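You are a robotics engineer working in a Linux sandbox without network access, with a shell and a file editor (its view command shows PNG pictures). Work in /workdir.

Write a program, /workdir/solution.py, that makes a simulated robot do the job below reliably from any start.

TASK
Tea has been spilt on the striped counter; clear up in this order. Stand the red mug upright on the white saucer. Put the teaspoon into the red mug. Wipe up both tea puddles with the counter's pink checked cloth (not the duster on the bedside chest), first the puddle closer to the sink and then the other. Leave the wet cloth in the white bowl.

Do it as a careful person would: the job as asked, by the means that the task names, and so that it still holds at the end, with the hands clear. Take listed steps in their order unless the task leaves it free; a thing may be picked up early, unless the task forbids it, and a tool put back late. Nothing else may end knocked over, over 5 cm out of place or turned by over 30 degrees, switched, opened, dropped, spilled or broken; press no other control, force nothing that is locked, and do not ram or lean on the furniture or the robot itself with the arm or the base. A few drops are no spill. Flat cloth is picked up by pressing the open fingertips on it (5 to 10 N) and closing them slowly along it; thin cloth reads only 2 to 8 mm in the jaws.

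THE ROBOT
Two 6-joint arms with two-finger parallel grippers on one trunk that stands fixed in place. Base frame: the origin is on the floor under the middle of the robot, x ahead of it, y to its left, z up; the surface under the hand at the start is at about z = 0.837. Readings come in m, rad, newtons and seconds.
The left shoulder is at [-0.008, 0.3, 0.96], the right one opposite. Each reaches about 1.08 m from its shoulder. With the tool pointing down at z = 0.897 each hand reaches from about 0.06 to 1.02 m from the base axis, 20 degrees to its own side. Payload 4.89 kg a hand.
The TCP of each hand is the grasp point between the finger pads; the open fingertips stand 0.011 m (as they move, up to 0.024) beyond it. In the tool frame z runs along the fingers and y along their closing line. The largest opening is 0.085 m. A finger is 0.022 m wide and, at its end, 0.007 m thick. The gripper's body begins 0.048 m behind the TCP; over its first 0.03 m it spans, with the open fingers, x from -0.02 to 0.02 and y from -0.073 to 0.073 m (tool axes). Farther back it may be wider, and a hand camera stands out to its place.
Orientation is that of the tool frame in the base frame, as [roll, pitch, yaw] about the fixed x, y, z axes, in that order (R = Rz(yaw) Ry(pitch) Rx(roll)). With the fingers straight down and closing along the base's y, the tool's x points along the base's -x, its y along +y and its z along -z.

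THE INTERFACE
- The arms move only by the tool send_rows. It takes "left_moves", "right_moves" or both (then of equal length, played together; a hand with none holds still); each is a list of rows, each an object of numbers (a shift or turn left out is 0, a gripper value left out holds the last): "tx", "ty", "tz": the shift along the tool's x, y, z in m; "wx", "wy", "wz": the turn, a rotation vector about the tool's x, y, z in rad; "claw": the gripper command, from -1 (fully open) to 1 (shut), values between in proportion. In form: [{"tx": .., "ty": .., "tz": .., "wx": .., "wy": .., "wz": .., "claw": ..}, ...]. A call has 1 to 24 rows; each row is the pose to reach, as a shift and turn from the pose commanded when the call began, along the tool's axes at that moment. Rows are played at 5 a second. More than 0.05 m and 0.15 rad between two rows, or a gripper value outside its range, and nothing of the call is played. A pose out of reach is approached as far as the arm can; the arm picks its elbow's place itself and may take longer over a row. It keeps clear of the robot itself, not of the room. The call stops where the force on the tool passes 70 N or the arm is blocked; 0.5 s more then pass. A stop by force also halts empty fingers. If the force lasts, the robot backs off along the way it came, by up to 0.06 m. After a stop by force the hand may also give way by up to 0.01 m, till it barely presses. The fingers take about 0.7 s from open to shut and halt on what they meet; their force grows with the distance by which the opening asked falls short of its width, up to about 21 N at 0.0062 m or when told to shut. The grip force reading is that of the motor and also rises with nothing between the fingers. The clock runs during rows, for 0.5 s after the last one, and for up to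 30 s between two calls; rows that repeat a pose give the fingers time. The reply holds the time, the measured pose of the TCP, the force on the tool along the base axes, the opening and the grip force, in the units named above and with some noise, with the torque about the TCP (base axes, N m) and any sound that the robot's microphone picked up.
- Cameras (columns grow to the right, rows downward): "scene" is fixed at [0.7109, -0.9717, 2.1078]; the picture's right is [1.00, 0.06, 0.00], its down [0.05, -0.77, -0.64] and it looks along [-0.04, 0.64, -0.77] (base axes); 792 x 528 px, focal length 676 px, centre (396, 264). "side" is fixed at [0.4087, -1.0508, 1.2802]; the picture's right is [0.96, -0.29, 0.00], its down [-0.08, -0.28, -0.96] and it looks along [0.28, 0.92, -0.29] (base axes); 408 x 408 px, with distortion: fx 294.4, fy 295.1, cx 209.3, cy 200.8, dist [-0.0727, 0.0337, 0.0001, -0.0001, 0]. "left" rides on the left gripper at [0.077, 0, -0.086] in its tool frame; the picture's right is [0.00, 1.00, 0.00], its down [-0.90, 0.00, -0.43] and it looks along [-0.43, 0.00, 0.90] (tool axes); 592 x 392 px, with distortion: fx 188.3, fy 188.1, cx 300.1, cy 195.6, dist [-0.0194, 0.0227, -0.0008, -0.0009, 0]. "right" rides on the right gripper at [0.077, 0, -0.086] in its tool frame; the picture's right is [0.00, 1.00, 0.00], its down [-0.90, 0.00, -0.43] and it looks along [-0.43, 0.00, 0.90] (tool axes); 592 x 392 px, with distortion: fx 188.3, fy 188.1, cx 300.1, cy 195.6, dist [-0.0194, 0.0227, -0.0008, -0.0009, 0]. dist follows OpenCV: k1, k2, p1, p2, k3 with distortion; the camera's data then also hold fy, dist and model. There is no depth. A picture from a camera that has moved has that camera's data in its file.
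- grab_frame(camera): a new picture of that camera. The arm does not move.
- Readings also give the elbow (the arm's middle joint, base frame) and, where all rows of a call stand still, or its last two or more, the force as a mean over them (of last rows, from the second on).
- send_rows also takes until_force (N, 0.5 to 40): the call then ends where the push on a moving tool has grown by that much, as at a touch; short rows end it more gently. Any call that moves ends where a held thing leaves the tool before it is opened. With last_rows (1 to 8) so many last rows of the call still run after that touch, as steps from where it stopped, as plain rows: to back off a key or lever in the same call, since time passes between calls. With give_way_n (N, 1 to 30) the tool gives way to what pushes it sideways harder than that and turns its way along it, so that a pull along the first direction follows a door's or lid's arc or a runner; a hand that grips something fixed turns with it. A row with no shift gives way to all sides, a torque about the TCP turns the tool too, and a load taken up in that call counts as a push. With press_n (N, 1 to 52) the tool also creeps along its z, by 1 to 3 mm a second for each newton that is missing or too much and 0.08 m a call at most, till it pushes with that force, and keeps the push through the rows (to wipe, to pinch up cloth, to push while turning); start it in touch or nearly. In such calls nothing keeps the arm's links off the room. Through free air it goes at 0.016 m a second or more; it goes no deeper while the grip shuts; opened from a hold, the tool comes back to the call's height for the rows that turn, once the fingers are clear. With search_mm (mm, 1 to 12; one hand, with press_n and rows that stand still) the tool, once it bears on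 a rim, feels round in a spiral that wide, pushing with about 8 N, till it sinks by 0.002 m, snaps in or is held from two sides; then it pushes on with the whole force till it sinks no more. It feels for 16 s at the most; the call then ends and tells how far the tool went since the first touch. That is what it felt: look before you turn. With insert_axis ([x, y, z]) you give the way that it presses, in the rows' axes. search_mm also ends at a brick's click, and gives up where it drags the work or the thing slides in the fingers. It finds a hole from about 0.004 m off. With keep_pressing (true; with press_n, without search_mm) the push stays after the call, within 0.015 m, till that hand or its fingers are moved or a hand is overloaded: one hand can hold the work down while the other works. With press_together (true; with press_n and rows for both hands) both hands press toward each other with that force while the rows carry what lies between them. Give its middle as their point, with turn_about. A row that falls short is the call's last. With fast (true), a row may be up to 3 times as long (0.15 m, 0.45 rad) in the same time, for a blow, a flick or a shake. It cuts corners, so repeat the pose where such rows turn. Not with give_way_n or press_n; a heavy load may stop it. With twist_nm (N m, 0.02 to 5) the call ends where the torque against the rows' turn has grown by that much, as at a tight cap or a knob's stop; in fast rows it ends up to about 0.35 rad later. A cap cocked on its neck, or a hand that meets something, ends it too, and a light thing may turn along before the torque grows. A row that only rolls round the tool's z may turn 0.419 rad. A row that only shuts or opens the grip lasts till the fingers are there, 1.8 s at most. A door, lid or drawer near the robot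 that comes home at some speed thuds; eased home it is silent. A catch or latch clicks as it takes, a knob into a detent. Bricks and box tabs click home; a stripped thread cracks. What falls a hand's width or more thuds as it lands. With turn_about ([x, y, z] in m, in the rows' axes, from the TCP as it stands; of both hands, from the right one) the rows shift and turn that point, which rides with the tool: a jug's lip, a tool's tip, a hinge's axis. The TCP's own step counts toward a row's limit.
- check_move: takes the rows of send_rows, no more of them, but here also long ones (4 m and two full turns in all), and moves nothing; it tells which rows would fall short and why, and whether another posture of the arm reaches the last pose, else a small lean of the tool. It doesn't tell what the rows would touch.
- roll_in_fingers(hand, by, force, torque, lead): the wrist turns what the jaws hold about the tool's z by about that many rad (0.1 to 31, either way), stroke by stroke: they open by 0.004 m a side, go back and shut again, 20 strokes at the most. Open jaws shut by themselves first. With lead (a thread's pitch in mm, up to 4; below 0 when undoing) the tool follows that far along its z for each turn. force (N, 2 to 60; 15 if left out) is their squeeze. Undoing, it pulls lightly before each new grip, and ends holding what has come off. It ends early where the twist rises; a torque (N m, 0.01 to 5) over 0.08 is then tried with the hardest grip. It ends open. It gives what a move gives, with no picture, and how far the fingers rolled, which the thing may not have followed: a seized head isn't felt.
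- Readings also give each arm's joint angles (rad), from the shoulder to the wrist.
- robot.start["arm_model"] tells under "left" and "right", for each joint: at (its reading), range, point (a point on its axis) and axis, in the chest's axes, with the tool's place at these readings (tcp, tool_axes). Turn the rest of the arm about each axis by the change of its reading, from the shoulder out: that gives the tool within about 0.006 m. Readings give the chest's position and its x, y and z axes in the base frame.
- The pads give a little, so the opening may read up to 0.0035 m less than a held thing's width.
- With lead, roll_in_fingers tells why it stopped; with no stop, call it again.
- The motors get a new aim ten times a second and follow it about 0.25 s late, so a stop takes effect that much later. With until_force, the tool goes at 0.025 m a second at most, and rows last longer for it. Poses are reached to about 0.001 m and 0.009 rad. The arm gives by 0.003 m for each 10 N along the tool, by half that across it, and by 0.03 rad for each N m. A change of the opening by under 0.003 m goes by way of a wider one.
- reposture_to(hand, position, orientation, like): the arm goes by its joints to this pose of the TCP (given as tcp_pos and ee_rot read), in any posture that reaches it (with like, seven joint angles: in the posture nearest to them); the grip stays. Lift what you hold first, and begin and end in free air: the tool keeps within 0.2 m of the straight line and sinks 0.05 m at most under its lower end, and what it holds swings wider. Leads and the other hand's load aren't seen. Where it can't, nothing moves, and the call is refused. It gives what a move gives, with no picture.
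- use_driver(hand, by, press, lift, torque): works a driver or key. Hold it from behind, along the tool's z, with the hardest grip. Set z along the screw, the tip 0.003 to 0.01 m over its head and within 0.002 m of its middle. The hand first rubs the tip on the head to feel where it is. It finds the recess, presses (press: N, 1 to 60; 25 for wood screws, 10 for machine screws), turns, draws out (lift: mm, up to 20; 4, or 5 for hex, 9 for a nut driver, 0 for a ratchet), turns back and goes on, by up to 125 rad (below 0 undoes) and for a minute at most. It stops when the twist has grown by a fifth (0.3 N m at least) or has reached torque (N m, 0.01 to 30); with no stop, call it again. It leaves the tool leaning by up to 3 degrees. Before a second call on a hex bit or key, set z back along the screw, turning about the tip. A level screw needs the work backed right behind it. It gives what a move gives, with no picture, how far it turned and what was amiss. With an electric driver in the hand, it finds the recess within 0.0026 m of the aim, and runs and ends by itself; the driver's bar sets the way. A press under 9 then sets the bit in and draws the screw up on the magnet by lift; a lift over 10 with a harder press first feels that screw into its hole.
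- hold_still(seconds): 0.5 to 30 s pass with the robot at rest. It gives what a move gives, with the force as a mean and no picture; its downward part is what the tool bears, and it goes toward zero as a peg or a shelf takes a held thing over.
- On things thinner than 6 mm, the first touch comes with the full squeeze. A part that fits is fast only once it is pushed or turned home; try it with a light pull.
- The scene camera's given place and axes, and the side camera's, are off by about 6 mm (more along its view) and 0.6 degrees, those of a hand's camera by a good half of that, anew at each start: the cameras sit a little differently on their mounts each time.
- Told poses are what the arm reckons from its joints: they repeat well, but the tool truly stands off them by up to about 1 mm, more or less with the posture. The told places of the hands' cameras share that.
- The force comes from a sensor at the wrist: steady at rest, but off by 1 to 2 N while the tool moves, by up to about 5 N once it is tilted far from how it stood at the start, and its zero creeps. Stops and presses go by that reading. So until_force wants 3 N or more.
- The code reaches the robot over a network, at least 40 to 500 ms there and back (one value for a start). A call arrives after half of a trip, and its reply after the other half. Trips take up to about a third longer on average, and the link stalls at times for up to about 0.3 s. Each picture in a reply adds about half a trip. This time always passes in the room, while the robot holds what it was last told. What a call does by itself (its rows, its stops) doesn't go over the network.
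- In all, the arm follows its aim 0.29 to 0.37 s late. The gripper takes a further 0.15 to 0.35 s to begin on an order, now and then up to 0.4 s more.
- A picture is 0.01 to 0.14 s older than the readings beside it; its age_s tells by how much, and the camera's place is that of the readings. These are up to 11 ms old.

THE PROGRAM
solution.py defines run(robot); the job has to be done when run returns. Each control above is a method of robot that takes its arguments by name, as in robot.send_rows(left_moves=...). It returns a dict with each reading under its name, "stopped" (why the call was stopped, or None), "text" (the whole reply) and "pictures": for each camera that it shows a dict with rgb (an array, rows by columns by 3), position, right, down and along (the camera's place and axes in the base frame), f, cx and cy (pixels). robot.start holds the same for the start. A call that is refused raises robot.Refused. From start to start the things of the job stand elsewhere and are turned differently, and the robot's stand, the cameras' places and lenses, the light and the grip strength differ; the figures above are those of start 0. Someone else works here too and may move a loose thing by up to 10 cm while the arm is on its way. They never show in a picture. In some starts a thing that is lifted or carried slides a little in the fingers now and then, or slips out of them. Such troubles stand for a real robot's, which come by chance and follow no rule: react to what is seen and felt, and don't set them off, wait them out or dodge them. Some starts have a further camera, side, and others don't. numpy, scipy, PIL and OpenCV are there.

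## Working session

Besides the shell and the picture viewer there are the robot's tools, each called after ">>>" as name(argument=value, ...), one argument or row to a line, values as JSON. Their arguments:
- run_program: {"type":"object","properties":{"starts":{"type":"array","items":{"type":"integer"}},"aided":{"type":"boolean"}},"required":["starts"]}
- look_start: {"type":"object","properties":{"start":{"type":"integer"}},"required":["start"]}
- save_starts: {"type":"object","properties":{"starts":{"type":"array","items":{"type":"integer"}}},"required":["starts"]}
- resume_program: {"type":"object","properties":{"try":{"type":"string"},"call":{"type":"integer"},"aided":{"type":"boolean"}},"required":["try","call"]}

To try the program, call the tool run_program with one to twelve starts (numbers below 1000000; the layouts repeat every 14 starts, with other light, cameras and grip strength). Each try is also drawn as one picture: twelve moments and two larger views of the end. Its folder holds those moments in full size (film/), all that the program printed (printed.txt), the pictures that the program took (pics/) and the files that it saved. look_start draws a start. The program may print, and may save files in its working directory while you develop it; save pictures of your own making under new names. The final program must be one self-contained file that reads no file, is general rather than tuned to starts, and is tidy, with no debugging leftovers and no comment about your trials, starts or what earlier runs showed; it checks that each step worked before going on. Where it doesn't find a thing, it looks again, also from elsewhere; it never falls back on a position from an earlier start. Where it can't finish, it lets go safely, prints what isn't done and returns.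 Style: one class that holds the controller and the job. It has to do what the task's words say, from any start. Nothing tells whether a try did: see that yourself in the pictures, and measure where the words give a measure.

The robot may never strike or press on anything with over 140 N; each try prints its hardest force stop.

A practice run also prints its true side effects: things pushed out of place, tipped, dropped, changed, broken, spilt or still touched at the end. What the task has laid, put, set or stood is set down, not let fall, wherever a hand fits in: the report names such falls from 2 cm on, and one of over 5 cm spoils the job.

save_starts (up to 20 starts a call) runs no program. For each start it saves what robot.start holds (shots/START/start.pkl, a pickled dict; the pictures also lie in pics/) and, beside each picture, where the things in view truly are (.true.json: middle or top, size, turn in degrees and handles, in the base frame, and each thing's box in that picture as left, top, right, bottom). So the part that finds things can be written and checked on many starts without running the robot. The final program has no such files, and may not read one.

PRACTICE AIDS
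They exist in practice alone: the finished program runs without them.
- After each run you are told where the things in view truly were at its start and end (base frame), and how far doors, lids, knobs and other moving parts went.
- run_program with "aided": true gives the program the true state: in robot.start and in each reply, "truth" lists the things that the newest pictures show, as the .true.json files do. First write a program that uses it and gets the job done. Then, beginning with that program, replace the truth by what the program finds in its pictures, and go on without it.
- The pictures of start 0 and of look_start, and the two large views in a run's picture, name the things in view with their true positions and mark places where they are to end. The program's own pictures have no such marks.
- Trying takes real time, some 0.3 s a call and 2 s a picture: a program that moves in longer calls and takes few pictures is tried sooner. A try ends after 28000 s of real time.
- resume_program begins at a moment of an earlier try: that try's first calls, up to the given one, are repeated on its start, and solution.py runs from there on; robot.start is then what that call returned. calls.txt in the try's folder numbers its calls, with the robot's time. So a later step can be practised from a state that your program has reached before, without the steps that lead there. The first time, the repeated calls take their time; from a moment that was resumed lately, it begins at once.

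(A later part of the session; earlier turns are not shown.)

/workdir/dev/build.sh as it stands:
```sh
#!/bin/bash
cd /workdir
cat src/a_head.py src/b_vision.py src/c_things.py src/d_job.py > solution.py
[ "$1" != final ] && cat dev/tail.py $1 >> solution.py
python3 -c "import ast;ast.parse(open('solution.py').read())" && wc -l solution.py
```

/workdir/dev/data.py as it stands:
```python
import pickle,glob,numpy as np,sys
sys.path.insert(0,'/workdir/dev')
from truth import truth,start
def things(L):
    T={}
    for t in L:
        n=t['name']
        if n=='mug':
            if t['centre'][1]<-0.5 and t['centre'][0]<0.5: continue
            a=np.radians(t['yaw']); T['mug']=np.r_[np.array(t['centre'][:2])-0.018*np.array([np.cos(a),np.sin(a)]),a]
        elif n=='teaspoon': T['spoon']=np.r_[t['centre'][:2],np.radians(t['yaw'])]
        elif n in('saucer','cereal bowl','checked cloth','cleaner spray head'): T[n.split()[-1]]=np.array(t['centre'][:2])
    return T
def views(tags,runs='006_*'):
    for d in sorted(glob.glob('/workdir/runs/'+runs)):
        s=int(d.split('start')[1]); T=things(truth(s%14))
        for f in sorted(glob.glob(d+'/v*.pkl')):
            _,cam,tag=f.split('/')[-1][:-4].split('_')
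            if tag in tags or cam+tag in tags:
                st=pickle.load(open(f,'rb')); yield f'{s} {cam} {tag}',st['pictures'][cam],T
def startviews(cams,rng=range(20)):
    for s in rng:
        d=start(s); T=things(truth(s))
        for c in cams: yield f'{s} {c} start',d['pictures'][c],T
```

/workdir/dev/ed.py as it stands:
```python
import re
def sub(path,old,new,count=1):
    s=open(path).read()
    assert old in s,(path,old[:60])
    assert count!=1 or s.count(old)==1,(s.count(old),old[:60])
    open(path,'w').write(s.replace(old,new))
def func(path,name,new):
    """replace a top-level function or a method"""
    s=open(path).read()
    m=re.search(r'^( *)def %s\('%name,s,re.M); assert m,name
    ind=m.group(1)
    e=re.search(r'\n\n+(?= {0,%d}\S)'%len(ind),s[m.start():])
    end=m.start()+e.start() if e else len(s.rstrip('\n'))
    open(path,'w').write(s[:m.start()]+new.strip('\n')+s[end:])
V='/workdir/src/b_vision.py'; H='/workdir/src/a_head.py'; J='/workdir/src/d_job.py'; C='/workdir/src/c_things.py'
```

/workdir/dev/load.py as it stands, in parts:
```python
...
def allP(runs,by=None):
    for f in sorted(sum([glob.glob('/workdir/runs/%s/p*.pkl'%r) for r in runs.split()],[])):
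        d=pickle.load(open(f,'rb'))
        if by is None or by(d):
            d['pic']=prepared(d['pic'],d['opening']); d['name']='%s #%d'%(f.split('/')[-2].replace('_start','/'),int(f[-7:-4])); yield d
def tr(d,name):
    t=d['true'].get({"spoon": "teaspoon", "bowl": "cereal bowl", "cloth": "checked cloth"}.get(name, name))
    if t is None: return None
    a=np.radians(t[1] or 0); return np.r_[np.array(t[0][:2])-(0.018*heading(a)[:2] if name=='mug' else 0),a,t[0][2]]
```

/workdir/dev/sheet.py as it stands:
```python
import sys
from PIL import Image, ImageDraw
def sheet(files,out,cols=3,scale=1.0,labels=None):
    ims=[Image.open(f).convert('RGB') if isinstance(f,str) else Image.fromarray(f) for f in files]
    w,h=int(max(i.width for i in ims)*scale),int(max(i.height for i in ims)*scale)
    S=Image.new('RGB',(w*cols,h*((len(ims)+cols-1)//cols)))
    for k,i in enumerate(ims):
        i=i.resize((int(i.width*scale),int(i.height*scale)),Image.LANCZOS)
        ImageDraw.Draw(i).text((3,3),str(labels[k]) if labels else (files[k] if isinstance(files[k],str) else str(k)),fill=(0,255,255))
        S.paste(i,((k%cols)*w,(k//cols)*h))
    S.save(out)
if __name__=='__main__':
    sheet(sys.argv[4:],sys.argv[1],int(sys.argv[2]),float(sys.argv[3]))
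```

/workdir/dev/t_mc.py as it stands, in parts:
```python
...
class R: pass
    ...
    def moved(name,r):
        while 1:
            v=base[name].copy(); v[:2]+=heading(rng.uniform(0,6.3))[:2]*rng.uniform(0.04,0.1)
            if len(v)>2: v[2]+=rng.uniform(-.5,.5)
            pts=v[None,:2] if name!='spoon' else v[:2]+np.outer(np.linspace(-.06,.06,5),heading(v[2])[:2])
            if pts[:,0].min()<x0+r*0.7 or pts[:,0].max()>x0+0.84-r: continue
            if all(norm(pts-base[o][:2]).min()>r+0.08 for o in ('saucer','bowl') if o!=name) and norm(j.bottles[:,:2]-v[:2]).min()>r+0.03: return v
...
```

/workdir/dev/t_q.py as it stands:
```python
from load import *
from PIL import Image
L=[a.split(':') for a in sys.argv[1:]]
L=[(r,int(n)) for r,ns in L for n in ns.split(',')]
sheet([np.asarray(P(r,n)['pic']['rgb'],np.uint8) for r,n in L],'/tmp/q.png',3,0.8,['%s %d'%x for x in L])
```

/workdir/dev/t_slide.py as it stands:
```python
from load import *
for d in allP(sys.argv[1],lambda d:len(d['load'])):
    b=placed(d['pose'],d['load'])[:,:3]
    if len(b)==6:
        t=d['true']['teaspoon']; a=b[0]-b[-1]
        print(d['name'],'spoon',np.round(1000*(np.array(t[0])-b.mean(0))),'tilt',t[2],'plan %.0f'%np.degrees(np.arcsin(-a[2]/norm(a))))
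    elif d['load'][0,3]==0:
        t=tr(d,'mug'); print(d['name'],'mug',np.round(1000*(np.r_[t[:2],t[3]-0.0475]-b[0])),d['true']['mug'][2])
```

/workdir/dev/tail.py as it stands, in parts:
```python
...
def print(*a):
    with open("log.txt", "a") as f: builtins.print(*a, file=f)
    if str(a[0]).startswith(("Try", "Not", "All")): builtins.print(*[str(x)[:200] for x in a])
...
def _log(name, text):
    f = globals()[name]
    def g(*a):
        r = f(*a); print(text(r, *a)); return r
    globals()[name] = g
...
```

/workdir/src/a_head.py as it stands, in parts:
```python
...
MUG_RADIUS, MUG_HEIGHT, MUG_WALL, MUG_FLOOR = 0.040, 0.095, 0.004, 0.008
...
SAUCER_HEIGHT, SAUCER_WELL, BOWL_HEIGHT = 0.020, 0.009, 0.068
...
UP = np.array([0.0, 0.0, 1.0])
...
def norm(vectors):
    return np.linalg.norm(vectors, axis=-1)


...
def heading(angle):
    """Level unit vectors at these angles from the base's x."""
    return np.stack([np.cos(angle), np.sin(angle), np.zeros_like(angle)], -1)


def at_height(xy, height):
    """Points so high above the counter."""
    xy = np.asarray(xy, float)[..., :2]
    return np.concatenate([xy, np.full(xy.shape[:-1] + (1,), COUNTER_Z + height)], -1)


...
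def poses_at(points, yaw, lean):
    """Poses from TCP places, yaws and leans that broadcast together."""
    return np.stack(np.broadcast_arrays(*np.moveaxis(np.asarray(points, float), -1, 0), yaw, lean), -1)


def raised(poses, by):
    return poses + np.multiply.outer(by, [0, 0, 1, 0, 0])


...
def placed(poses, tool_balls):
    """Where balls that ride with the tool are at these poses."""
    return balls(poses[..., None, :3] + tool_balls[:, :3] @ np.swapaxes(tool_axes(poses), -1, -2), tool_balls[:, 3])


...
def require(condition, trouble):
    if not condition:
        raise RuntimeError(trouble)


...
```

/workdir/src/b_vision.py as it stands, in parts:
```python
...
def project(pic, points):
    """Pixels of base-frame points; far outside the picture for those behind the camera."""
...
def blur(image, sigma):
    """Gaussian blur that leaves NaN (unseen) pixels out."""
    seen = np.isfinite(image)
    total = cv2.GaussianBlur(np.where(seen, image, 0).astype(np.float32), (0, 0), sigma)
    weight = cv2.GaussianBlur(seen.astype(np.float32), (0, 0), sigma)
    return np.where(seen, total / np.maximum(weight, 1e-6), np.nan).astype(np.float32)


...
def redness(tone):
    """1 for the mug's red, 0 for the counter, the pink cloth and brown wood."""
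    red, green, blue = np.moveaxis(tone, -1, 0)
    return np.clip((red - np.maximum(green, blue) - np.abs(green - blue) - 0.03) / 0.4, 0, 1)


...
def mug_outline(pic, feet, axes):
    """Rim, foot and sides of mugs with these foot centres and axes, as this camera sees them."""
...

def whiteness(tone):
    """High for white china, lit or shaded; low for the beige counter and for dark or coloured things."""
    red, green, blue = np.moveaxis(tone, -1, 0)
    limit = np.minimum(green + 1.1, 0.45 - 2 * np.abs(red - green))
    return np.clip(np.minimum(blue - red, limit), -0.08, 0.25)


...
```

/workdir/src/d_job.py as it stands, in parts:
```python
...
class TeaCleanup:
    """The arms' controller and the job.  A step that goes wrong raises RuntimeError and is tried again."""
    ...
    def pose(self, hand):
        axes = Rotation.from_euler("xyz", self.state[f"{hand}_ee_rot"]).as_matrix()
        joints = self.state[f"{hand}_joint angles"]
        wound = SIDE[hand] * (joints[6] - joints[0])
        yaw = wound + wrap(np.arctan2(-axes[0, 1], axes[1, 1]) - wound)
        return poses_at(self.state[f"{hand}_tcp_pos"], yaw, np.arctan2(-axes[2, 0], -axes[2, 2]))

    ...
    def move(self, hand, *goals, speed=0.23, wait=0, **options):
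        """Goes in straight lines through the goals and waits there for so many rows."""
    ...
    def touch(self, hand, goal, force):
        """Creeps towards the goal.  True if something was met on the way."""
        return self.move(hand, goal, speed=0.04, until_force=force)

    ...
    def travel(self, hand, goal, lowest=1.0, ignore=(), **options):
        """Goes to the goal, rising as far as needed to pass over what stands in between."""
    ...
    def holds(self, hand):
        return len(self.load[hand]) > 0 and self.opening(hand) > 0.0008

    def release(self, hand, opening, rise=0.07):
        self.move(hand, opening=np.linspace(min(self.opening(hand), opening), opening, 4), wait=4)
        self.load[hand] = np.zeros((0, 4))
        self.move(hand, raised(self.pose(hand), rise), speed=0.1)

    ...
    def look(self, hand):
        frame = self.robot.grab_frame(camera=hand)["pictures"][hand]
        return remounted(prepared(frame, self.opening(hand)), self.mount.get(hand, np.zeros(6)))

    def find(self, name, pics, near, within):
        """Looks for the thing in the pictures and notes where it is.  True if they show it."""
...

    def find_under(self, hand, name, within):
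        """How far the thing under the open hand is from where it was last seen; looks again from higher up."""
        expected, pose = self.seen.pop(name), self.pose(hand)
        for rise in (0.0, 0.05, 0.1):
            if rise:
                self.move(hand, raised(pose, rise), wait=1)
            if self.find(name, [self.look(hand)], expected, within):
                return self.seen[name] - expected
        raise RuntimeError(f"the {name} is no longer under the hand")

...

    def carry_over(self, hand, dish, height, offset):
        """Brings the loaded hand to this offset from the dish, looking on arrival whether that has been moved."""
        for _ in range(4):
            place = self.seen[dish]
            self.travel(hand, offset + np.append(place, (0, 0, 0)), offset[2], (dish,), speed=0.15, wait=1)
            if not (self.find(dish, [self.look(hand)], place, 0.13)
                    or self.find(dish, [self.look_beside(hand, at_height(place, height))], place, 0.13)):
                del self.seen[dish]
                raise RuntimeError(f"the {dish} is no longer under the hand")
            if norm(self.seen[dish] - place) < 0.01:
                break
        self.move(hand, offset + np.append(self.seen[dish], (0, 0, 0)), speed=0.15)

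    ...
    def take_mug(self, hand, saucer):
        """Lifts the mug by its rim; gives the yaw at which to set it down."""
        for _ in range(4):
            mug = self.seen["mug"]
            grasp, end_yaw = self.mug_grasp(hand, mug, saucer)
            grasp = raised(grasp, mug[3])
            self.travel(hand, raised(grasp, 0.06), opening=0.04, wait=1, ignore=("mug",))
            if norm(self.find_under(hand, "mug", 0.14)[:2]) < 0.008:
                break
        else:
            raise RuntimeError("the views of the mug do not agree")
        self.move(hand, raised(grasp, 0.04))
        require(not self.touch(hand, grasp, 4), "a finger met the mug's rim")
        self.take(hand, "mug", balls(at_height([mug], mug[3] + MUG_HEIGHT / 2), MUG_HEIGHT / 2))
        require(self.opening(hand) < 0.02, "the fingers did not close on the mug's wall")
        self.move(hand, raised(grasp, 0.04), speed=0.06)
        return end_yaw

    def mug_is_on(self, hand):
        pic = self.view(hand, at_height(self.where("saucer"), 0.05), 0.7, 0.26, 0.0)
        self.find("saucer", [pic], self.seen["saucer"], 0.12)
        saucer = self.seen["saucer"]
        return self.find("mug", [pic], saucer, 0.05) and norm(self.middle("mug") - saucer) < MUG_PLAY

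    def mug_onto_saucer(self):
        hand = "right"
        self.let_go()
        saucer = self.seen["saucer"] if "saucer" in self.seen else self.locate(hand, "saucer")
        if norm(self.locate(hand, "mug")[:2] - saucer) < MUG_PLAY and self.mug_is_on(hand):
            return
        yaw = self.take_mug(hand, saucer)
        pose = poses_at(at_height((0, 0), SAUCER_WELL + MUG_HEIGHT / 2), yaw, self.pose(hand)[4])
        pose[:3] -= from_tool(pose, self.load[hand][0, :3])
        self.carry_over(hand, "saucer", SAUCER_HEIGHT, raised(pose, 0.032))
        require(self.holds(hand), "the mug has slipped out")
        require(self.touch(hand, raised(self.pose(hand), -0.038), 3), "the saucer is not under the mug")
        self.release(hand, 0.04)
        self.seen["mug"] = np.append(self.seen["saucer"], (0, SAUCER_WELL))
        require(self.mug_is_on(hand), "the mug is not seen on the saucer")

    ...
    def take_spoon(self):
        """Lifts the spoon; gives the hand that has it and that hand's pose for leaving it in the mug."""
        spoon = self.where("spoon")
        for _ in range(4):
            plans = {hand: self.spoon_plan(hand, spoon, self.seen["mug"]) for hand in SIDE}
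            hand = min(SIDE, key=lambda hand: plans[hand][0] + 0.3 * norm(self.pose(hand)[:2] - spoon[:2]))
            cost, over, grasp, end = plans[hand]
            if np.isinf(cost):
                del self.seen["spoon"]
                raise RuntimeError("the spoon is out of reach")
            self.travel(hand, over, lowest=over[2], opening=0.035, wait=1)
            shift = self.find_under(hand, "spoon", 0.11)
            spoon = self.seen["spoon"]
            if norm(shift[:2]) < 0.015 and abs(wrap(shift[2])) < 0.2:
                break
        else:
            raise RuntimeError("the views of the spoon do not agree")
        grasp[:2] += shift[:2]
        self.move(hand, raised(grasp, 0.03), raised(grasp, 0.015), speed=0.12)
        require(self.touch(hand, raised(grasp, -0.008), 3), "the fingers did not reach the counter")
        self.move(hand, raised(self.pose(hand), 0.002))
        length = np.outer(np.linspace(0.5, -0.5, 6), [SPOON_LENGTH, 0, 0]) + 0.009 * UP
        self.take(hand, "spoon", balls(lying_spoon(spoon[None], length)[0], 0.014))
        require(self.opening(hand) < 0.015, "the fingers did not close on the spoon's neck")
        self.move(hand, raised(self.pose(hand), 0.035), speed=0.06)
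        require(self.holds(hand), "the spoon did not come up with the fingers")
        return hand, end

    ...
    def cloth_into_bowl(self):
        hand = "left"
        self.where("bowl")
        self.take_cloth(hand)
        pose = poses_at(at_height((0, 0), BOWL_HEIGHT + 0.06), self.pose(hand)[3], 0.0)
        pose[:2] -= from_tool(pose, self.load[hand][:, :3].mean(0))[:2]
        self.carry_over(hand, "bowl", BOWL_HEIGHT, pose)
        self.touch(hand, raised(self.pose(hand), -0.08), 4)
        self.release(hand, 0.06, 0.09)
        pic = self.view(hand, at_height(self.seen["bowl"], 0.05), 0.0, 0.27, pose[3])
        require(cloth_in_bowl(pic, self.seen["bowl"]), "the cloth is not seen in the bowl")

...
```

View /tmp/q.png

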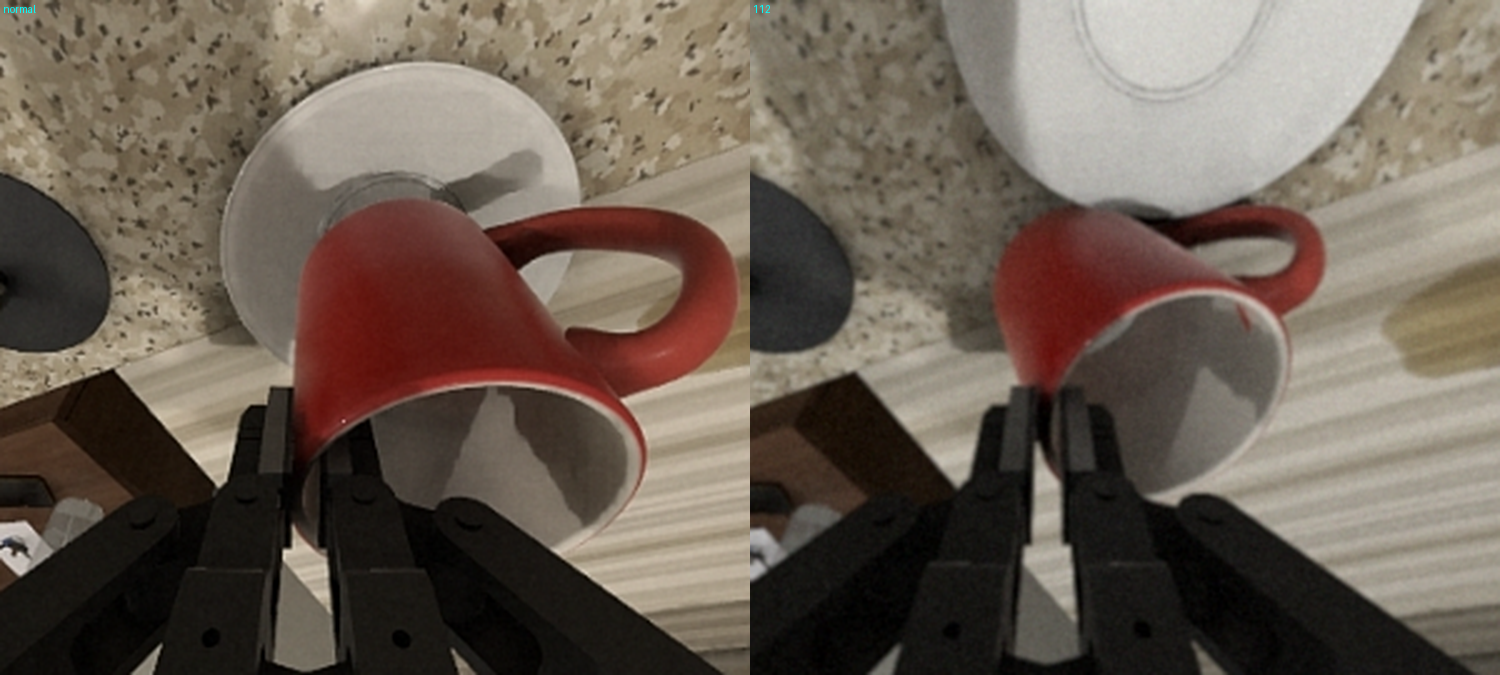

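```bash
cd /workdir && cat > dev/x_carry.py <<'E'
def run(robot):
    s = TeaCleanup(robot); h = "right"; p = s.pose(h)
    s.look(h)
    s.move(h, raised(p, 0.04), speed=0.06); s.look(h)
    p = raised(p, 0.04)
    for k in range(1, 7):
        s.move(h, p + np.array([-0.05, 0.009, 0, 0, 0]) * k, speed=0.15); s.look(h)
    s.touch(h, raised(s.pose(h), -0.045), 3); s.look(h)
    s.release(h, 0.04); s.look(h)
E
dev/build.sh dev/x_carry.py
```

```text
1158 solution.py
```

>>> resume_program(
  try="017_start112",
  call=31,
  aided=true,
)

```text
start 112: the program ran to its end; ended at 67 s after 20 calls; force stops 0; side effects: none; picture: runs/018_start112/film.png
truly, at the start (base frame, m): mug middle [0.958, -0.401, 0.884], turned 109.0 degrees; saucer middle [0.513, -0.337, 0.847], turned 176.0 degrees; teaspoon middle [0.408, -0.045, 0.844], turned -129.0 degrees; checked cloth middle [0.612, 0.313, 0.847], its own corners [[0.541, 0.263, 0.848], [0.537, 0.345, 0.842], [0.537, 0.347, 0.855], [0.534, 0.28, 0.852]], 19% lying open; cereal bowl middle [0.41, 0.36, 0.871], turned 35.0 degrees; cleaner spray head middle [0.442, -0.616, 0.953], turned -20.0 degrees; cleaner spray trigger middle [0.42, -0.608, 1.014], turned to -0.0 degrees (shut 0.0, open 22.0); sink plug middle [0.455, -0.512, 0.851], turned -90.0 degrees; sponge middle [0.34, -0.512, 0.853]
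truly, at the end (base frame, m): mug middle [0.654, -0.376, 0.884], turned 103.0 degrees; saucer middle [0.513, -0.337, 0.847], turned 176.0 degrees; teaspoon middle [0.408, -0.045, 0.844], turned -129.0 degrees; checked cloth middle [0.612, 0.313, 0.847], its own corners [[0.541, 0.263, 0.848], [0.537, 0.345, 0.842], [0.537, 0.347, 0.855], [0.534, 0.28, 0.852]], 19% lying open; cereal bowl middle [0.41, 0.36, 0.871], turned 35.0 degrees; sink plug middle [0.455, -0.512, 0.851], turned -90.0 degrees; cleaner spray head middle [0.442, -0.616, 0.953], turned -20.0 degrees; cleaner spray trigger middle [0.42, -0.608, 1.014], turned to -0.0 degrees (shut 0.0, open 22.0); cleaner spray bottle middle [0.46, -0.622, 0.921], turned -20.0 degrees; nozzle cap middle [0.465, -0.722, 1.031], turned -110.0 degrees; sponge middle [0.34, -0.512, 0.853]; washing-up liquid middle [0.465, -0.722, 0.935], turned -110.0 degrees; mug middle [0.338, -0.615, 0.884], turned 70.0 degrees; top counter drawer middle [0.487, -0.214, 0.685], slid to 0.0 (shut 0.0, open 0.38)
truly, parts that move: cleaner spray trigger turns from 0 (shut) to 22 (open) degrees: -0 at the start, -0 to -0 on the way, -0 at the end; tap nozzle turns from 0 (shut) to 28 (open) degrees: -0 at the start, -0 to -0 on the way, -0 at the end; tap hose turns from 0 (shut) to 22 (open) degrees: -0 at the start, -0 to -0 on the way, -0 at the end; top counter drawer slides from 0 (shut) to 380 (open) mm: 0 at the start, 0 to 0 on the way, 0 at the end
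```

```bash
cd /workdir && cat runs/018*/log.txt | cut -c1-200
```

```text
#1 look right
      TRUE mug [0.96, -0.403, 0.885] 106.0 0
      TRUE saucer [0.513, -0.337, 0.847] 176.0 0
      TRUE teaspoon [0.408, -0.045, 0.844] -129.0 0
      TRUE checked cloth [0.612, 0.313, 0.847] None None
      TRUE cereal bowl [0.41, 0.36, 0.871] 35.0 0
#2 52.6 r  [ 0.9493 -0.4516  0.9652 -0.3973  0.202 ] err 0.9 F [-0.4, -0.4, -3.1] T [-0.05, -0.03, 0.0] o 0.0064 22.2  
#3 look right
      TRUE mug [0.96, -0.403, 0.924] 106.0 0
#4 54.7 r  [ 0.8993 -0.4436  0.9665 -0.3964  0.206 ] err 1.2 F [0.0, -0.2, -3.3] T [-0.08, 0.01, -0.01] o 0.0064 21.8  
#5 look right
      TRUE mug [0.91, -0.395, 0.925] 106.0 0
#6 55.9 r  [ 0.8488 -0.4347  0.9653 -0.3963  0.204 ] err 0.4 F [-0.2, -0.4, -3.2] T [-0.05, 0.0, 0.01] o 0.0064 21.9  
#7 look right
      TRUE mug [0.859, -0.386, 0.924] 106.0 0
#8 57.1 r  [ 0.7989 -0.4251  0.965  -0.3959  0.204 ] err 0.5 F [0.1, -0.2, -3.1] T [-0.07, 0.03, 0.01] o 0.0064 21.5  
#9 look right
      TRUE mug [0.809, -0.377, 0.924] 106.0 0
#10 58.3 r  [ 0.7491 -0.4172  0.9662 -0.3959  0.204 ] err 1.1 F [0.0, 0.1, -3.5] T [-0.13, 0.04, -0.01] o 0.0064 21.6  
#11 look right
      TRUE mug [0.76, -0.368, 0.925] 106.0 0
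#12 59.5 r  [ 0.6995 -0.4083  0.9665 -0.3973  0.211 ] err 1.5 F [0.5, -1.9, 1.5] T [-0.03, -0.16, -0.04] o 0.0064 21.6  
#13 look right
      TRUE mug [0.709, -0.375, 0.887] 103.0 18
#14 60.7 r  [ 0.6484 -0.3975  0.9648 -0.3893  0.195 ] err 1.2 F [0.4, -1.0, -1.3] T [0.06, -0.12, -0.01] o 0.0064 21.6  
#15 look right
      TRUE mug [0.658, -0.361, 0.887] 104.0 15
#16 61.9 r touch [ 0.6486 -0.3976  0.9642 -0.3899  0.193 ] err 44.4 F [0.0, -0.5, -1.6] T [-0.05, 0.01, -0.01] o 0.0064 21.6 {'until_force': 3} stopped in row 2 (right hand): touch; the commanded pose
#17 look right
#18 65.1 r release [ 0.6488 -0.3978  0.9643 -0.3883  0.194 ] err 0.3 F [-0.3, 0.1, 0.2] T [-0.01, -0.04, 0.0] o 0.0404 0.1  
#19 66.6 r release [ 0.6485 -0.3981  1.034  -0.3883  0.194 ] err 0.5 F [-0.2, -0.4, -0.1] T [0.05, -0.04, 0.01] o 0.0404 0.1  
#20 look right
      TRUE mug [0.654, -0.376, 0.884] 103.0 0
```

```bash
cd /workdir/runs && for s in 2004 6444 3105; do echo $s; ls 017_start$s/pics | grep png | tr '\n' ' '; echo; done; cd /workdir/dev; cat > t_iou.py <<'E'
from load import *
def m(d): return blur(redness(d['pic']['tone']),1.0)>0.85
D=list(allP('018*'))
for d in D[:-1]: a,b=m(D[0]),m(d); print(d['name'],a.sum(),b.sum(),(a&b).sum()/(a|b).sum())
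# model: sensitivity
d=D[1]; pic=d['pic']; t=tr(d,'mug'); foot=np.r_[t[:2],t[3]-0.0475]
def model(foot,axis):
    o=project(pic,mug_outline(pic,foot[None],axis[None]))[0]
    z=np.zeros(pic['tone'].shape[:2],np.uint8); cv2.fillPoly(z,[cv2.convexHull(np.int32(o.reshape(-1,2)))],1); cv2.fillPoly(z,[np.int32(o[:16].reshape(-1,2))],0)
    return (z>0)&np.isfinite(pic['tone'][...,0])
a=model(foot,UP); tip=d['pose'][:3]-0.012*UP
for nm,sh,rv in (('down5',-.005*UP,0*UP),('down10',-.01*UP,0*UP),('down15',-.015*UP,0*UP),('roll5',0,-.087*heading(d['pose'][3])),('roll10',0,-.174*heading(d['pose'][3])),('pitch5',0,.087*heading(d['pose'][3]+1.57)),('pitch10',0,.174*heading(d['pose'][3]+1.57)),('pitch-10',0,-.174*heading(d['pose'][3]+1.57))):
    R=Rotation.from_rotvec(rv); b=model(tip+R.apply(foot-tip)+sh,R.apply(UP)); print(nm,(a&b).sum()/(a|b).sum())
E
python3 t_iou.py; python3 t_slide.py '011* 013*' | grep mug
```

```text
2004
000_left.png 000_right.png 000_scene.png 000_side.png 004_left.png 006_left.png 008_left.png 011_left.png 014_left.png 018_right.png 020_right.png 023_right.png 025_right.png 028_right.png 031_right.png 033_right.png 036_right.png 044_right.png 051_right.png 054_right.png 058_left.png 060_left.png 070_left.png 078_right.png 082_left.png 084_left.png 097_left.png 104_left.png 107_left.png 114_left.png 117_right.png 
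6444
000_left.png 000_right.png 000_scene.png 000_side.png 003_left.png 006_left.png 008_left.png 010_left.png 013_left.png 017_right.png 019_right.png 021_right.png 024_right.png 026_right.png 029_right.png 031_right.png 034_right.png 042_right.png 049_right.png 052_right.png 056_left.png 067_right.png 071_left.png 073_left.png 076_left.png 080_right.png 083_left.png 086_left.png 088_left.png 090_left.png 093_left.png 096_right.png 099_right.png 101_right.png 103_right.png 106_right.png 109_right.png 118_right.png 124_right.png 127_left.png 130_left.png 142_left.png 149_left.png 155_left.png 157_left.png 164_left.png 167_right.png 
3105
000_left.png 000_right.png 000_scene.png 000_side.png 003_left.png 006_left.png 009_left.png 011_left.png 014_left.png 018_right.png 020_right.png 023_right.png 025_right.png 028_right.png 031_right.png 033_right.png 036_right.png 044_right.png 051_right.png 054_right.png 058_left.png 068_left.png 076_right.png 080_left.png 082_left.png 090_left.png 092_left.png 105_left.png 112_left.png 115_left.png 122_left.png 125_right.png 
018/112 #1 8259 8259 1.0
018/112 #3 8259 8304 0.9561828274477383
018/112 #5 8259 8329 0.9679677304543837
018/112 #7 8259 8233 0.9575074183976261
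018/112 #9 8259 8179 0.9585368759680686
018/112 #11 8259 8143 0.9563454198473282
018/112 #13 8259 5140 0.24468183929400836
018/112 #15 8259 4802 0.24485322150209685
018/112 #17 8259 4913 0.2526866381359962
down5 0.8963378617838157
down10 0.8045231921636417
down15 0.7235760838764522
roll5 0.8477768337581422
roll10 0.7259269138436917
pitch5 0.8423348300192431
pitch10 0.7305763014156728
pitch-10 0.6510926902788244
```

```bash
cd /workdir/runs && python3 /workdir/dev/sheet.py /tmp/q.png 3 0.9 017_start2004/pics/{058,060}_left.png 017_start3105/pics/090_left.png 017_start6444/pics/{056,071,076}_left.png; cd /workdir/dev; sed -i 's/elif d\[.load.\]\[0,3\]==0:/elif len(b)==1:/; s/t\[3\]-0.0475/t[3]/' t_slide.py; python3 t_slide.py '011* 013*' | cut -c1-60 | tr '\n' ';'
```

```text
011/13 #34 mug [-1.  4. -1.] 2;011/13 #93 spoon [-1.  1. -2.] tilt 72 plan 72;011/14 #34 mug [-0. -3. -0.] 0;011/14 #54 spoon [2. 2. 1.] tilt 72 plan 72;011/15 #34 mug [ 1. -3. -6.] 2;011/15 #54 spoon [ 5. -3.  3.] tilt 75 plan 71;011/16 #34 mug [ -1.   3. -16.] 3;011/16 #55 spoon [-2. -2.  1.] tilt 72 plan 71;011/17 #34 mug [-3. -4.  0.] 1;011/17 #36 mug [-2. -3.  0.] 1;011/17 #92 spoon [-1.  1. -1.] tilt 74 plan 72;011/19 #34 mug [ 1. -2. -1.] 1;011/19 #54 spoon [-1. -3.  1.] tilt 72 plan 72;011/24 #34 mug [ 1.  2. -0.] 0;011/24 #54 spoon [-1.  1. -2.] tilt 71 plan 71;011/4 #34 mug [ 2. -2. -1.] 5;011/4 #89 spoon [ 2. -2.  1.] tilt 72 plan 72;011/7 #34 mug [-1.  3.  0.] 1;011/7 #54 spoon [2. 2. 2.] tilt 72 plan 72;011/8 #34 mug [-1. -3. -1.] 0;011/8 #54 spoon [-1.  2. -2.] tilt 72 plan 72;011/9 #34 mug [-1.  1. -0.] 1;011/9 #54 spoon [-2. -0.  1.] tilt 72 plan 71;013/1 #34 mug [-0. -2. -0.] 2;013/1 #67 spoon [ 2. -1. -0.] tilt 73 plan 72;013/13 #42 mug [-0.  3. -1.] 1;013/13 #61 spoon [-1.  1.  1.]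 tilt 72 plan 72;013/2 #38 mug [-0.  2. -0.] 0;013/2 #56 spoon [-1. -2.  0.] tilt 72 plan 72;013/20 #34 mug [ 0. -3. -6.] 2;013/20 #52 spoon [-0. -2. -1.] tilt 72 plan 72;013/21 #34 mug [-0.  2.  0.] 1;013/21 #52 spoon [ 1.  1. -1.] tilt 72 plan 72;013/22 #34 mug [ 1. -2.  0.] 1;013/22 #52 spoon [-1.  2. -2.] tilt 71 plan 71;013/23 #40 mug [-2.  3. -1.] 2;013/23 #58 spoon [-2. -1. -2.] tilt 74 plan 72;013/25 #34 mug [ 0.  2. -2.] 2;013/25 #52 spoon [ 1. -2. -1.] tilt 72 plan 71;013/26 #38 mug [ 1.  3. -6.] 2;013/26 #56 spoon [-0. -2.  3.] tilt 69 plan 72;013/4 #34 mug [ 5. -4. -1.] 6;013/4 #52 spoon [ 3. -2.  5.] tilt 74 plan 72;
```

View /tmp/q.png

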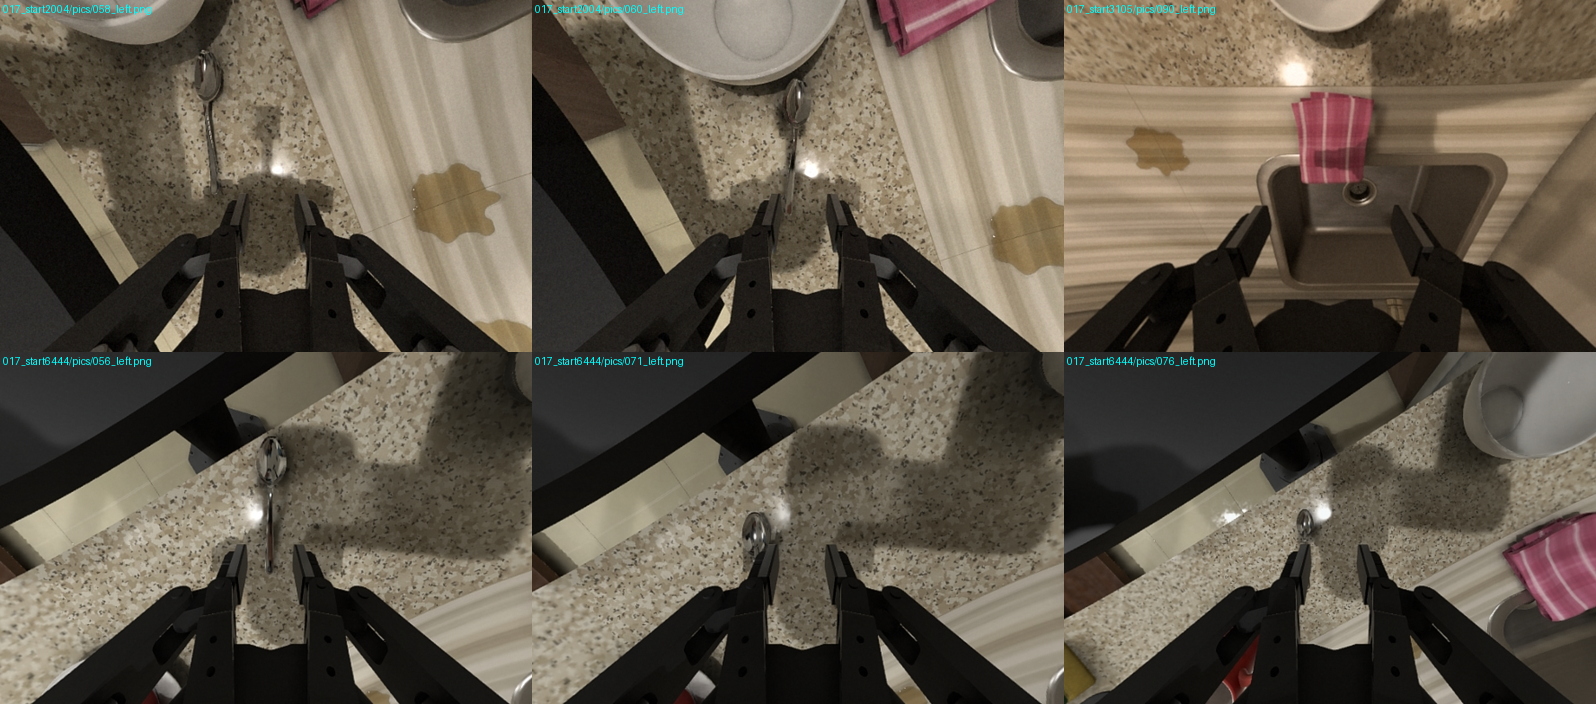

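```bash
cd /workdir && cat > dev/x_carry.py <<'E'
def run(robot):
    s = TeaCleanup(robot); h = "right"; p = s.pose(h)
    s.move(h, raised(p, 0.01), speed=0.06)
    a = np.array([0.74, -0.235, p[2] + 0.01, 0, p[4]])
    s.move(h, a, speed=0.15); s.look(h)
    s.touch(h, raised(a, -0.02), 3)
    b = s.pose(h); b[0] = 0.60
    s.move(h, b, speed=0.15); s.look(h)
    s.release(h, 0.04); s.look(h)
    s.touch(h, b, 3); s.move(h, opening=0.0, wait=2)
    b[:2] = 0.5, -0.2
    s.move(h, b, speed=0.15); s.release(h, 0.04)
    s.move(h, np.array([0.68, -0.2, 1.03, 0, 0])); s.look(h)
E
dev/build.sh dev/x_carry.py; grep "find puddles" runs/011_start14/log.txt
```

```text
1162 solution.py
   find puddles [(array([ 0.6227, -0.1802]), 622), (array([0.6273, 0.0191]), 588)] 
```

>>> resume_program(
  try="017_start112",
  call=31,
  aided=true,
)

```text
start 112: the program ran to its end; ended at 73 s after 16 calls; force stops 0; side effects: none; picture: runs/019_start112/film.png
truly, at the start (base frame, m): mug middle [0.958, -0.401, 0.884], turned 109.0 degrees; saucer middle [0.513, -0.337, 0.847], turned 176.0 degrees; teaspoon middle [0.408, -0.045, 0.844], turned -129.0 degrees; checked cloth middle [0.612, 0.313, 0.847], its own corners [[0.541, 0.263, 0.848], [0.537, 0.345, 0.842], [0.537, 0.347, 0.855], [0.534, 0.28, 0.852]], 19% lying open; cereal bowl middle [0.41, 0.36, 0.871], turned 35.0 degrees; cleaner spray head middle [0.442, -0.616, 0.953], turned -20.0 degrees; cleaner spray trigger middle [0.42, -0.608, 1.014], turned to -0.0 degrees (shut 0.0, open 22.0); sink plug middle [0.455, -0.512, 0.851], turned -90.0 degrees; sponge middle [0.34, -0.512, 0.853]
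truly, at the end (base frame, m): mug middle [0.491, -0.152, 0.884], turned 131.0 degrees; saucer middle [0.513, -0.337, 0.847], turned 176.0 degrees; teaspoon middle [0.408, -0.045, 0.844], turned -129.0 degrees; checked cloth middle [0.612, 0.313, 0.847], its own corners [[0.541, 0.263, 0.848], [0.537, 0.345, 0.842], [0.537, 0.347, 0.855], [0.534, 0.28, 0.852]], 19% lying open; cereal bowl middle [0.41, 0.36, 0.871], turned 35.0 degrees; top counter drawer middle [0.487, -0.214, 0.685], slid to 0.0 (shut 0.0, open 0.38); sink plug middle [0.455, -0.512, 0.851], turned -90.0 degrees
truly, parts that move: cleaner spray trigger turns from 0 (shut) to 22 (open) degrees: -0 at the start, -0 to -0 on the way, -0 at the end; top counter drawer slides from 0 (shut) to 380 (open) mm: 0 at the start, 0 to 0 on the way, 0 at the end
```

```bash
cd /workdir && cat runs/019*/log.txt | cut -c1-130; cd dev; python3 t_q.py 019_start112:$(ls ../runs/019_start112/p*.pkl | sed -E 's/.*p0*([0-9]+).pkl/\1/' | paste -sd,)
```

```text
#1 51.9 r  [ 0.9491 -0.4526  0.9346 -0.3953  0.203 ] err 0.8 F [-0.4, -0.1, -3.2] T [-0.11, -0.02, -0.01] o 0.0064 21.9  
#2 54.8 r  [ 0.7403 -0.2344  0.937  -0.0013  0.204 ] err 1.7 F [-0.3, -0.4, -2.6] T [-0.03, -0.01, 0.01] o 0.0056 21.7  
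#3 look right
      TRUE mug [0.735, -0.185, 0.893] 129.0 5
      TRUE saucer [0.513, -0.337, 0.847] 176.0 0
      TRUE teaspoon [0.408, -0.045, 0.844] -129.0 0
      TRUE checked cloth [0.612, 0.313, 0.847] None None
      TRUE cereal bowl [0.41, 0.36, 0.871] 35.0 0
#4 56.2 r touch [ 0.7407 -0.2347  0.9295  0.0001  0.201 ] err 14.1 F [-0.3, -0.3, -1.5] T [-0.06, 0.01, 0.02] o 0.0056 20.9 {'unti
#5 57.9 r  [ 0.6002 -0.2342  0.9294 -0.0005  0.202 ] err 0.5 F [1.0, 0.1, -0.4] T [0.03, 0.07, -0.02] o 0.0056 20.9  
#6 look right
      TRUE mug [0.594, -0.185, 0.886] 128.0 5
#7 60.1 r release [ 0.6    -0.234   0.9293 -0.0005  0.201 ] err 0.3 F [-0.1, -0.1, 0.0] T [0.01, -0.02, 0.01] o 0.04 0.1  
#8 61.6 r release [ 0.5995 -0.234   0.9994 -0.0005  0.201 ] err 0.5 F [0.0, -0.1, -0.1] T [0.01, -0.01, -0.03] o 0.04 0.0  
#9 look right
      TRUE mug [0.598, -0.185, 0.884] 124.0 0
#10 65.2 r touch [ 0.6    -0.2341  0.9292 -0.0008  0.21  ] err 0.7 F [0.1, 0.5, 0.4] T [-0.06, 0.01, -0.01] o 0.04 0.1 {'until_for
#11 66.3 r  [ 0.6    -0.2341  0.9294 -0.0009  0.206 ] err 0.2 F [-0.1, 0.3, 0.5] T [-0.04, 0.09, 0.0] o 0.0064 21.5  
#12 67.8 r  [ 0.5001 -0.2004  0.9295 -0.0025  0.202 ] err 0.4 F [0.7, -0.4, 0.2] T [0.04, 0.01, -0.03] o 0.0068 21.5  
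#13 70.1 r release [ 0.5001 -0.2004  0.9294 -0.0027  0.199 ] err 0.1 F [0.2, 0.0, 0.1] T [0.01, 0.02, 0.0] o 0.0404 0.1  
#14 71.6 r release [ 0.4999 -0.2008  0.9991 -0.0023  0.199 ] err 0.5 F [-0.3, 0.2, -0.1] T [-0.02, -0.06, -0.02] o 0.04 0.1  
#15 73.0 r  [ 0.6809 -0.1987  1.0313  0.0036 -0.002 ] err 2.0 F [-0.1, -0.3, 0.5] T [0.06, -0.03, -0.01] o 0.0404 0.0  
#16 look right
      TRUE mug [0.491, -0.152, 0.884] 131.0 0
```

View /tmp/q.png

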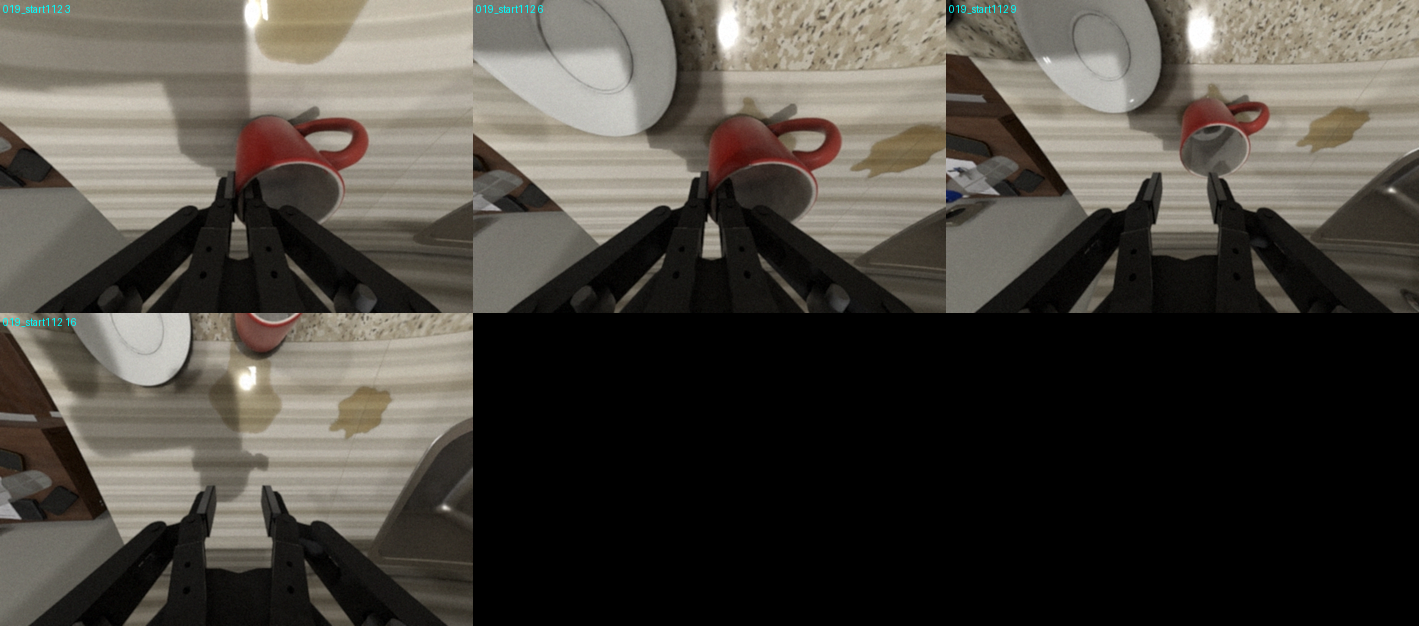

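```bash
cd /workdir && python3 - <<'E'
import sys; sys.path.insert(0,'/workdir/dev')
from ed import *
sub(V,'''def whiteness(tone):''','''def red_overlap(first, second):
    """How well the mug's red covers the same pixels in two pictures, from 0 to 1."""
    old, new = (blur(redness(pic["tone"]), 1.0) > 0.85 for pic in (first, second))
    return np.sum(old & new) / max(np.sum(old | new), 1)


def whiteness(tone):''')
func(J,'find_under','''
    def find_under(self, hand, name, within, ahead):
        """How far the thing under the hand has moved.  Looks again from higher up, going so much ahead as it rises."""
        expected, pose = self.seen.pop(name), self.pose(hand)
        for rise in (0.0, 0.06, 0.11):
            if rise:
                self.move(hand, pose + rise * np.append(UP + ahead * heading(pose[3]), (0, 0)), wait=1)
            if self.find(name, [self.look(hand)], expected, within):
                return self.seen[name] - expected
        raise RuntimeError(f"the {name} is no longer under the hand")
''')
sub(J,'self.find_under(hand, "mug", 0.14)','self.find_under(hand, "mug", 0.14, -0.7)')
sub(J,'self.find_under(hand, "spoon", 0.11)','self.find_under(hand, "spoon", 0.11, 0.7)')
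sub(J,'''    def carry_over(self, hand, dish, height, offset):
        """Brings the loaded hand to this offset from the dish, looking on arrival whether that has been moved."""''','''    def carry_over(self, hand, dish, height, offset, carry):
        """Has carry bring the loaded hand to this offset from the dish, and sees whether that has been moved."""''')
sub(J,'''            self.travel(hand, offset + np.append(place, (0, 0, 0)), offset[2], (dish,), speed=0.15, wait=1)
''','''            carry(offset + np.append(place, (0, 0, 0)))
''')
sub(J,'''        self.carry_over(hand, "bowl", BOWL_HEIGHT, pose)
''','''        self.carry_over(hand, "bowl", BOWL_HEIGHT, pose,
                        lambda goal: self.travel(hand, goal, goal[2], ("bowl",), speed=0.15, wait=1))
''')
sub(J,'''"""Lifts the mug by its rim; gives the yaw at which to set it down."""''','''"""Grips the mug by its rim; gives the yaw at which to set it down."""''')
sub(J,'''        self.move(hand, raised(grasp, 0.04), speed=0.06)
        return end_yaw
''','''        return end_yaw

    def carry_mug(self, hand, goal, gripped):
        """Carries the mug in short legs, and stands it down once it no longer hangs as in the picture of the grip."""
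        start = self.pose(hand)
        for pose in np.linspace(start, goal, 2 + int(norm((goal - start)[:2]) / 0.04)):
            self.move(hand, pose, speed=0.1)
            require(self.holds(hand), "the mug has slipped out")
            if red_overlap(gripped, self.look(hand)) < 0.73:
                self.touch(hand, raised(pose, -0.042), 3)
                self.release(hand, 0.04)
                self.seen["mug"] = np.append(middle, (0, 0))
                raise RuntimeError("the mug has slid in the fingers")
'''.replace('''                self.release(hand, 0.04)
                self.seen["mug"] = np.append(middle, (0, 0))
''','''                self.seen["mug"] = np.append(placed(pose, self.load[hand])[0, :2], (0, 0))
                self.release(hand, 0.04)
'''))
sub(J,'''        pose = poses_at(at_height((0, 0), SAUCER_WELL + MUG_HEIGHT / 2), yaw, self.pose(hand)[4])
''','''        gripped = self.look(hand)
        self.move(hand, raised(self.pose(hand), 0.04), speed=0.06)
        pose = poses_at(at_height((0, 0), SAUCER_WELL + MUG_HEIGHT / 2), yaw, self.pose(hand)[4])
''')
sub(J,'''        self.carry_over(hand, "saucer", SAUCER_HEIGHT, raised(pose, 0.032))
''','''        self.carry_over(hand, "saucer", SAUCER_HEIGHT, raised(pose, 0.032),
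                        lambda goal: self.carry_mug(hand, goal, gripped))
''')
open('/workdir/dev/tail.py','a').write('''_log("red_overlap", lambda r, *a: "   IOU %.3f" % r)
''')
E
cat > dev/onlymug.py <<'E'
TeaCleanup.spoon_into_mug = TeaCleanup.cloth_into_bowl = lambda s: None
TeaCleanup.wipe = lambda s, k: None
E
dev/build.sh dev/onlymug.py;  awk 'length>120{print FILENAME": "FNR": "length}' src/*
```

```text
1173 solution.py
```

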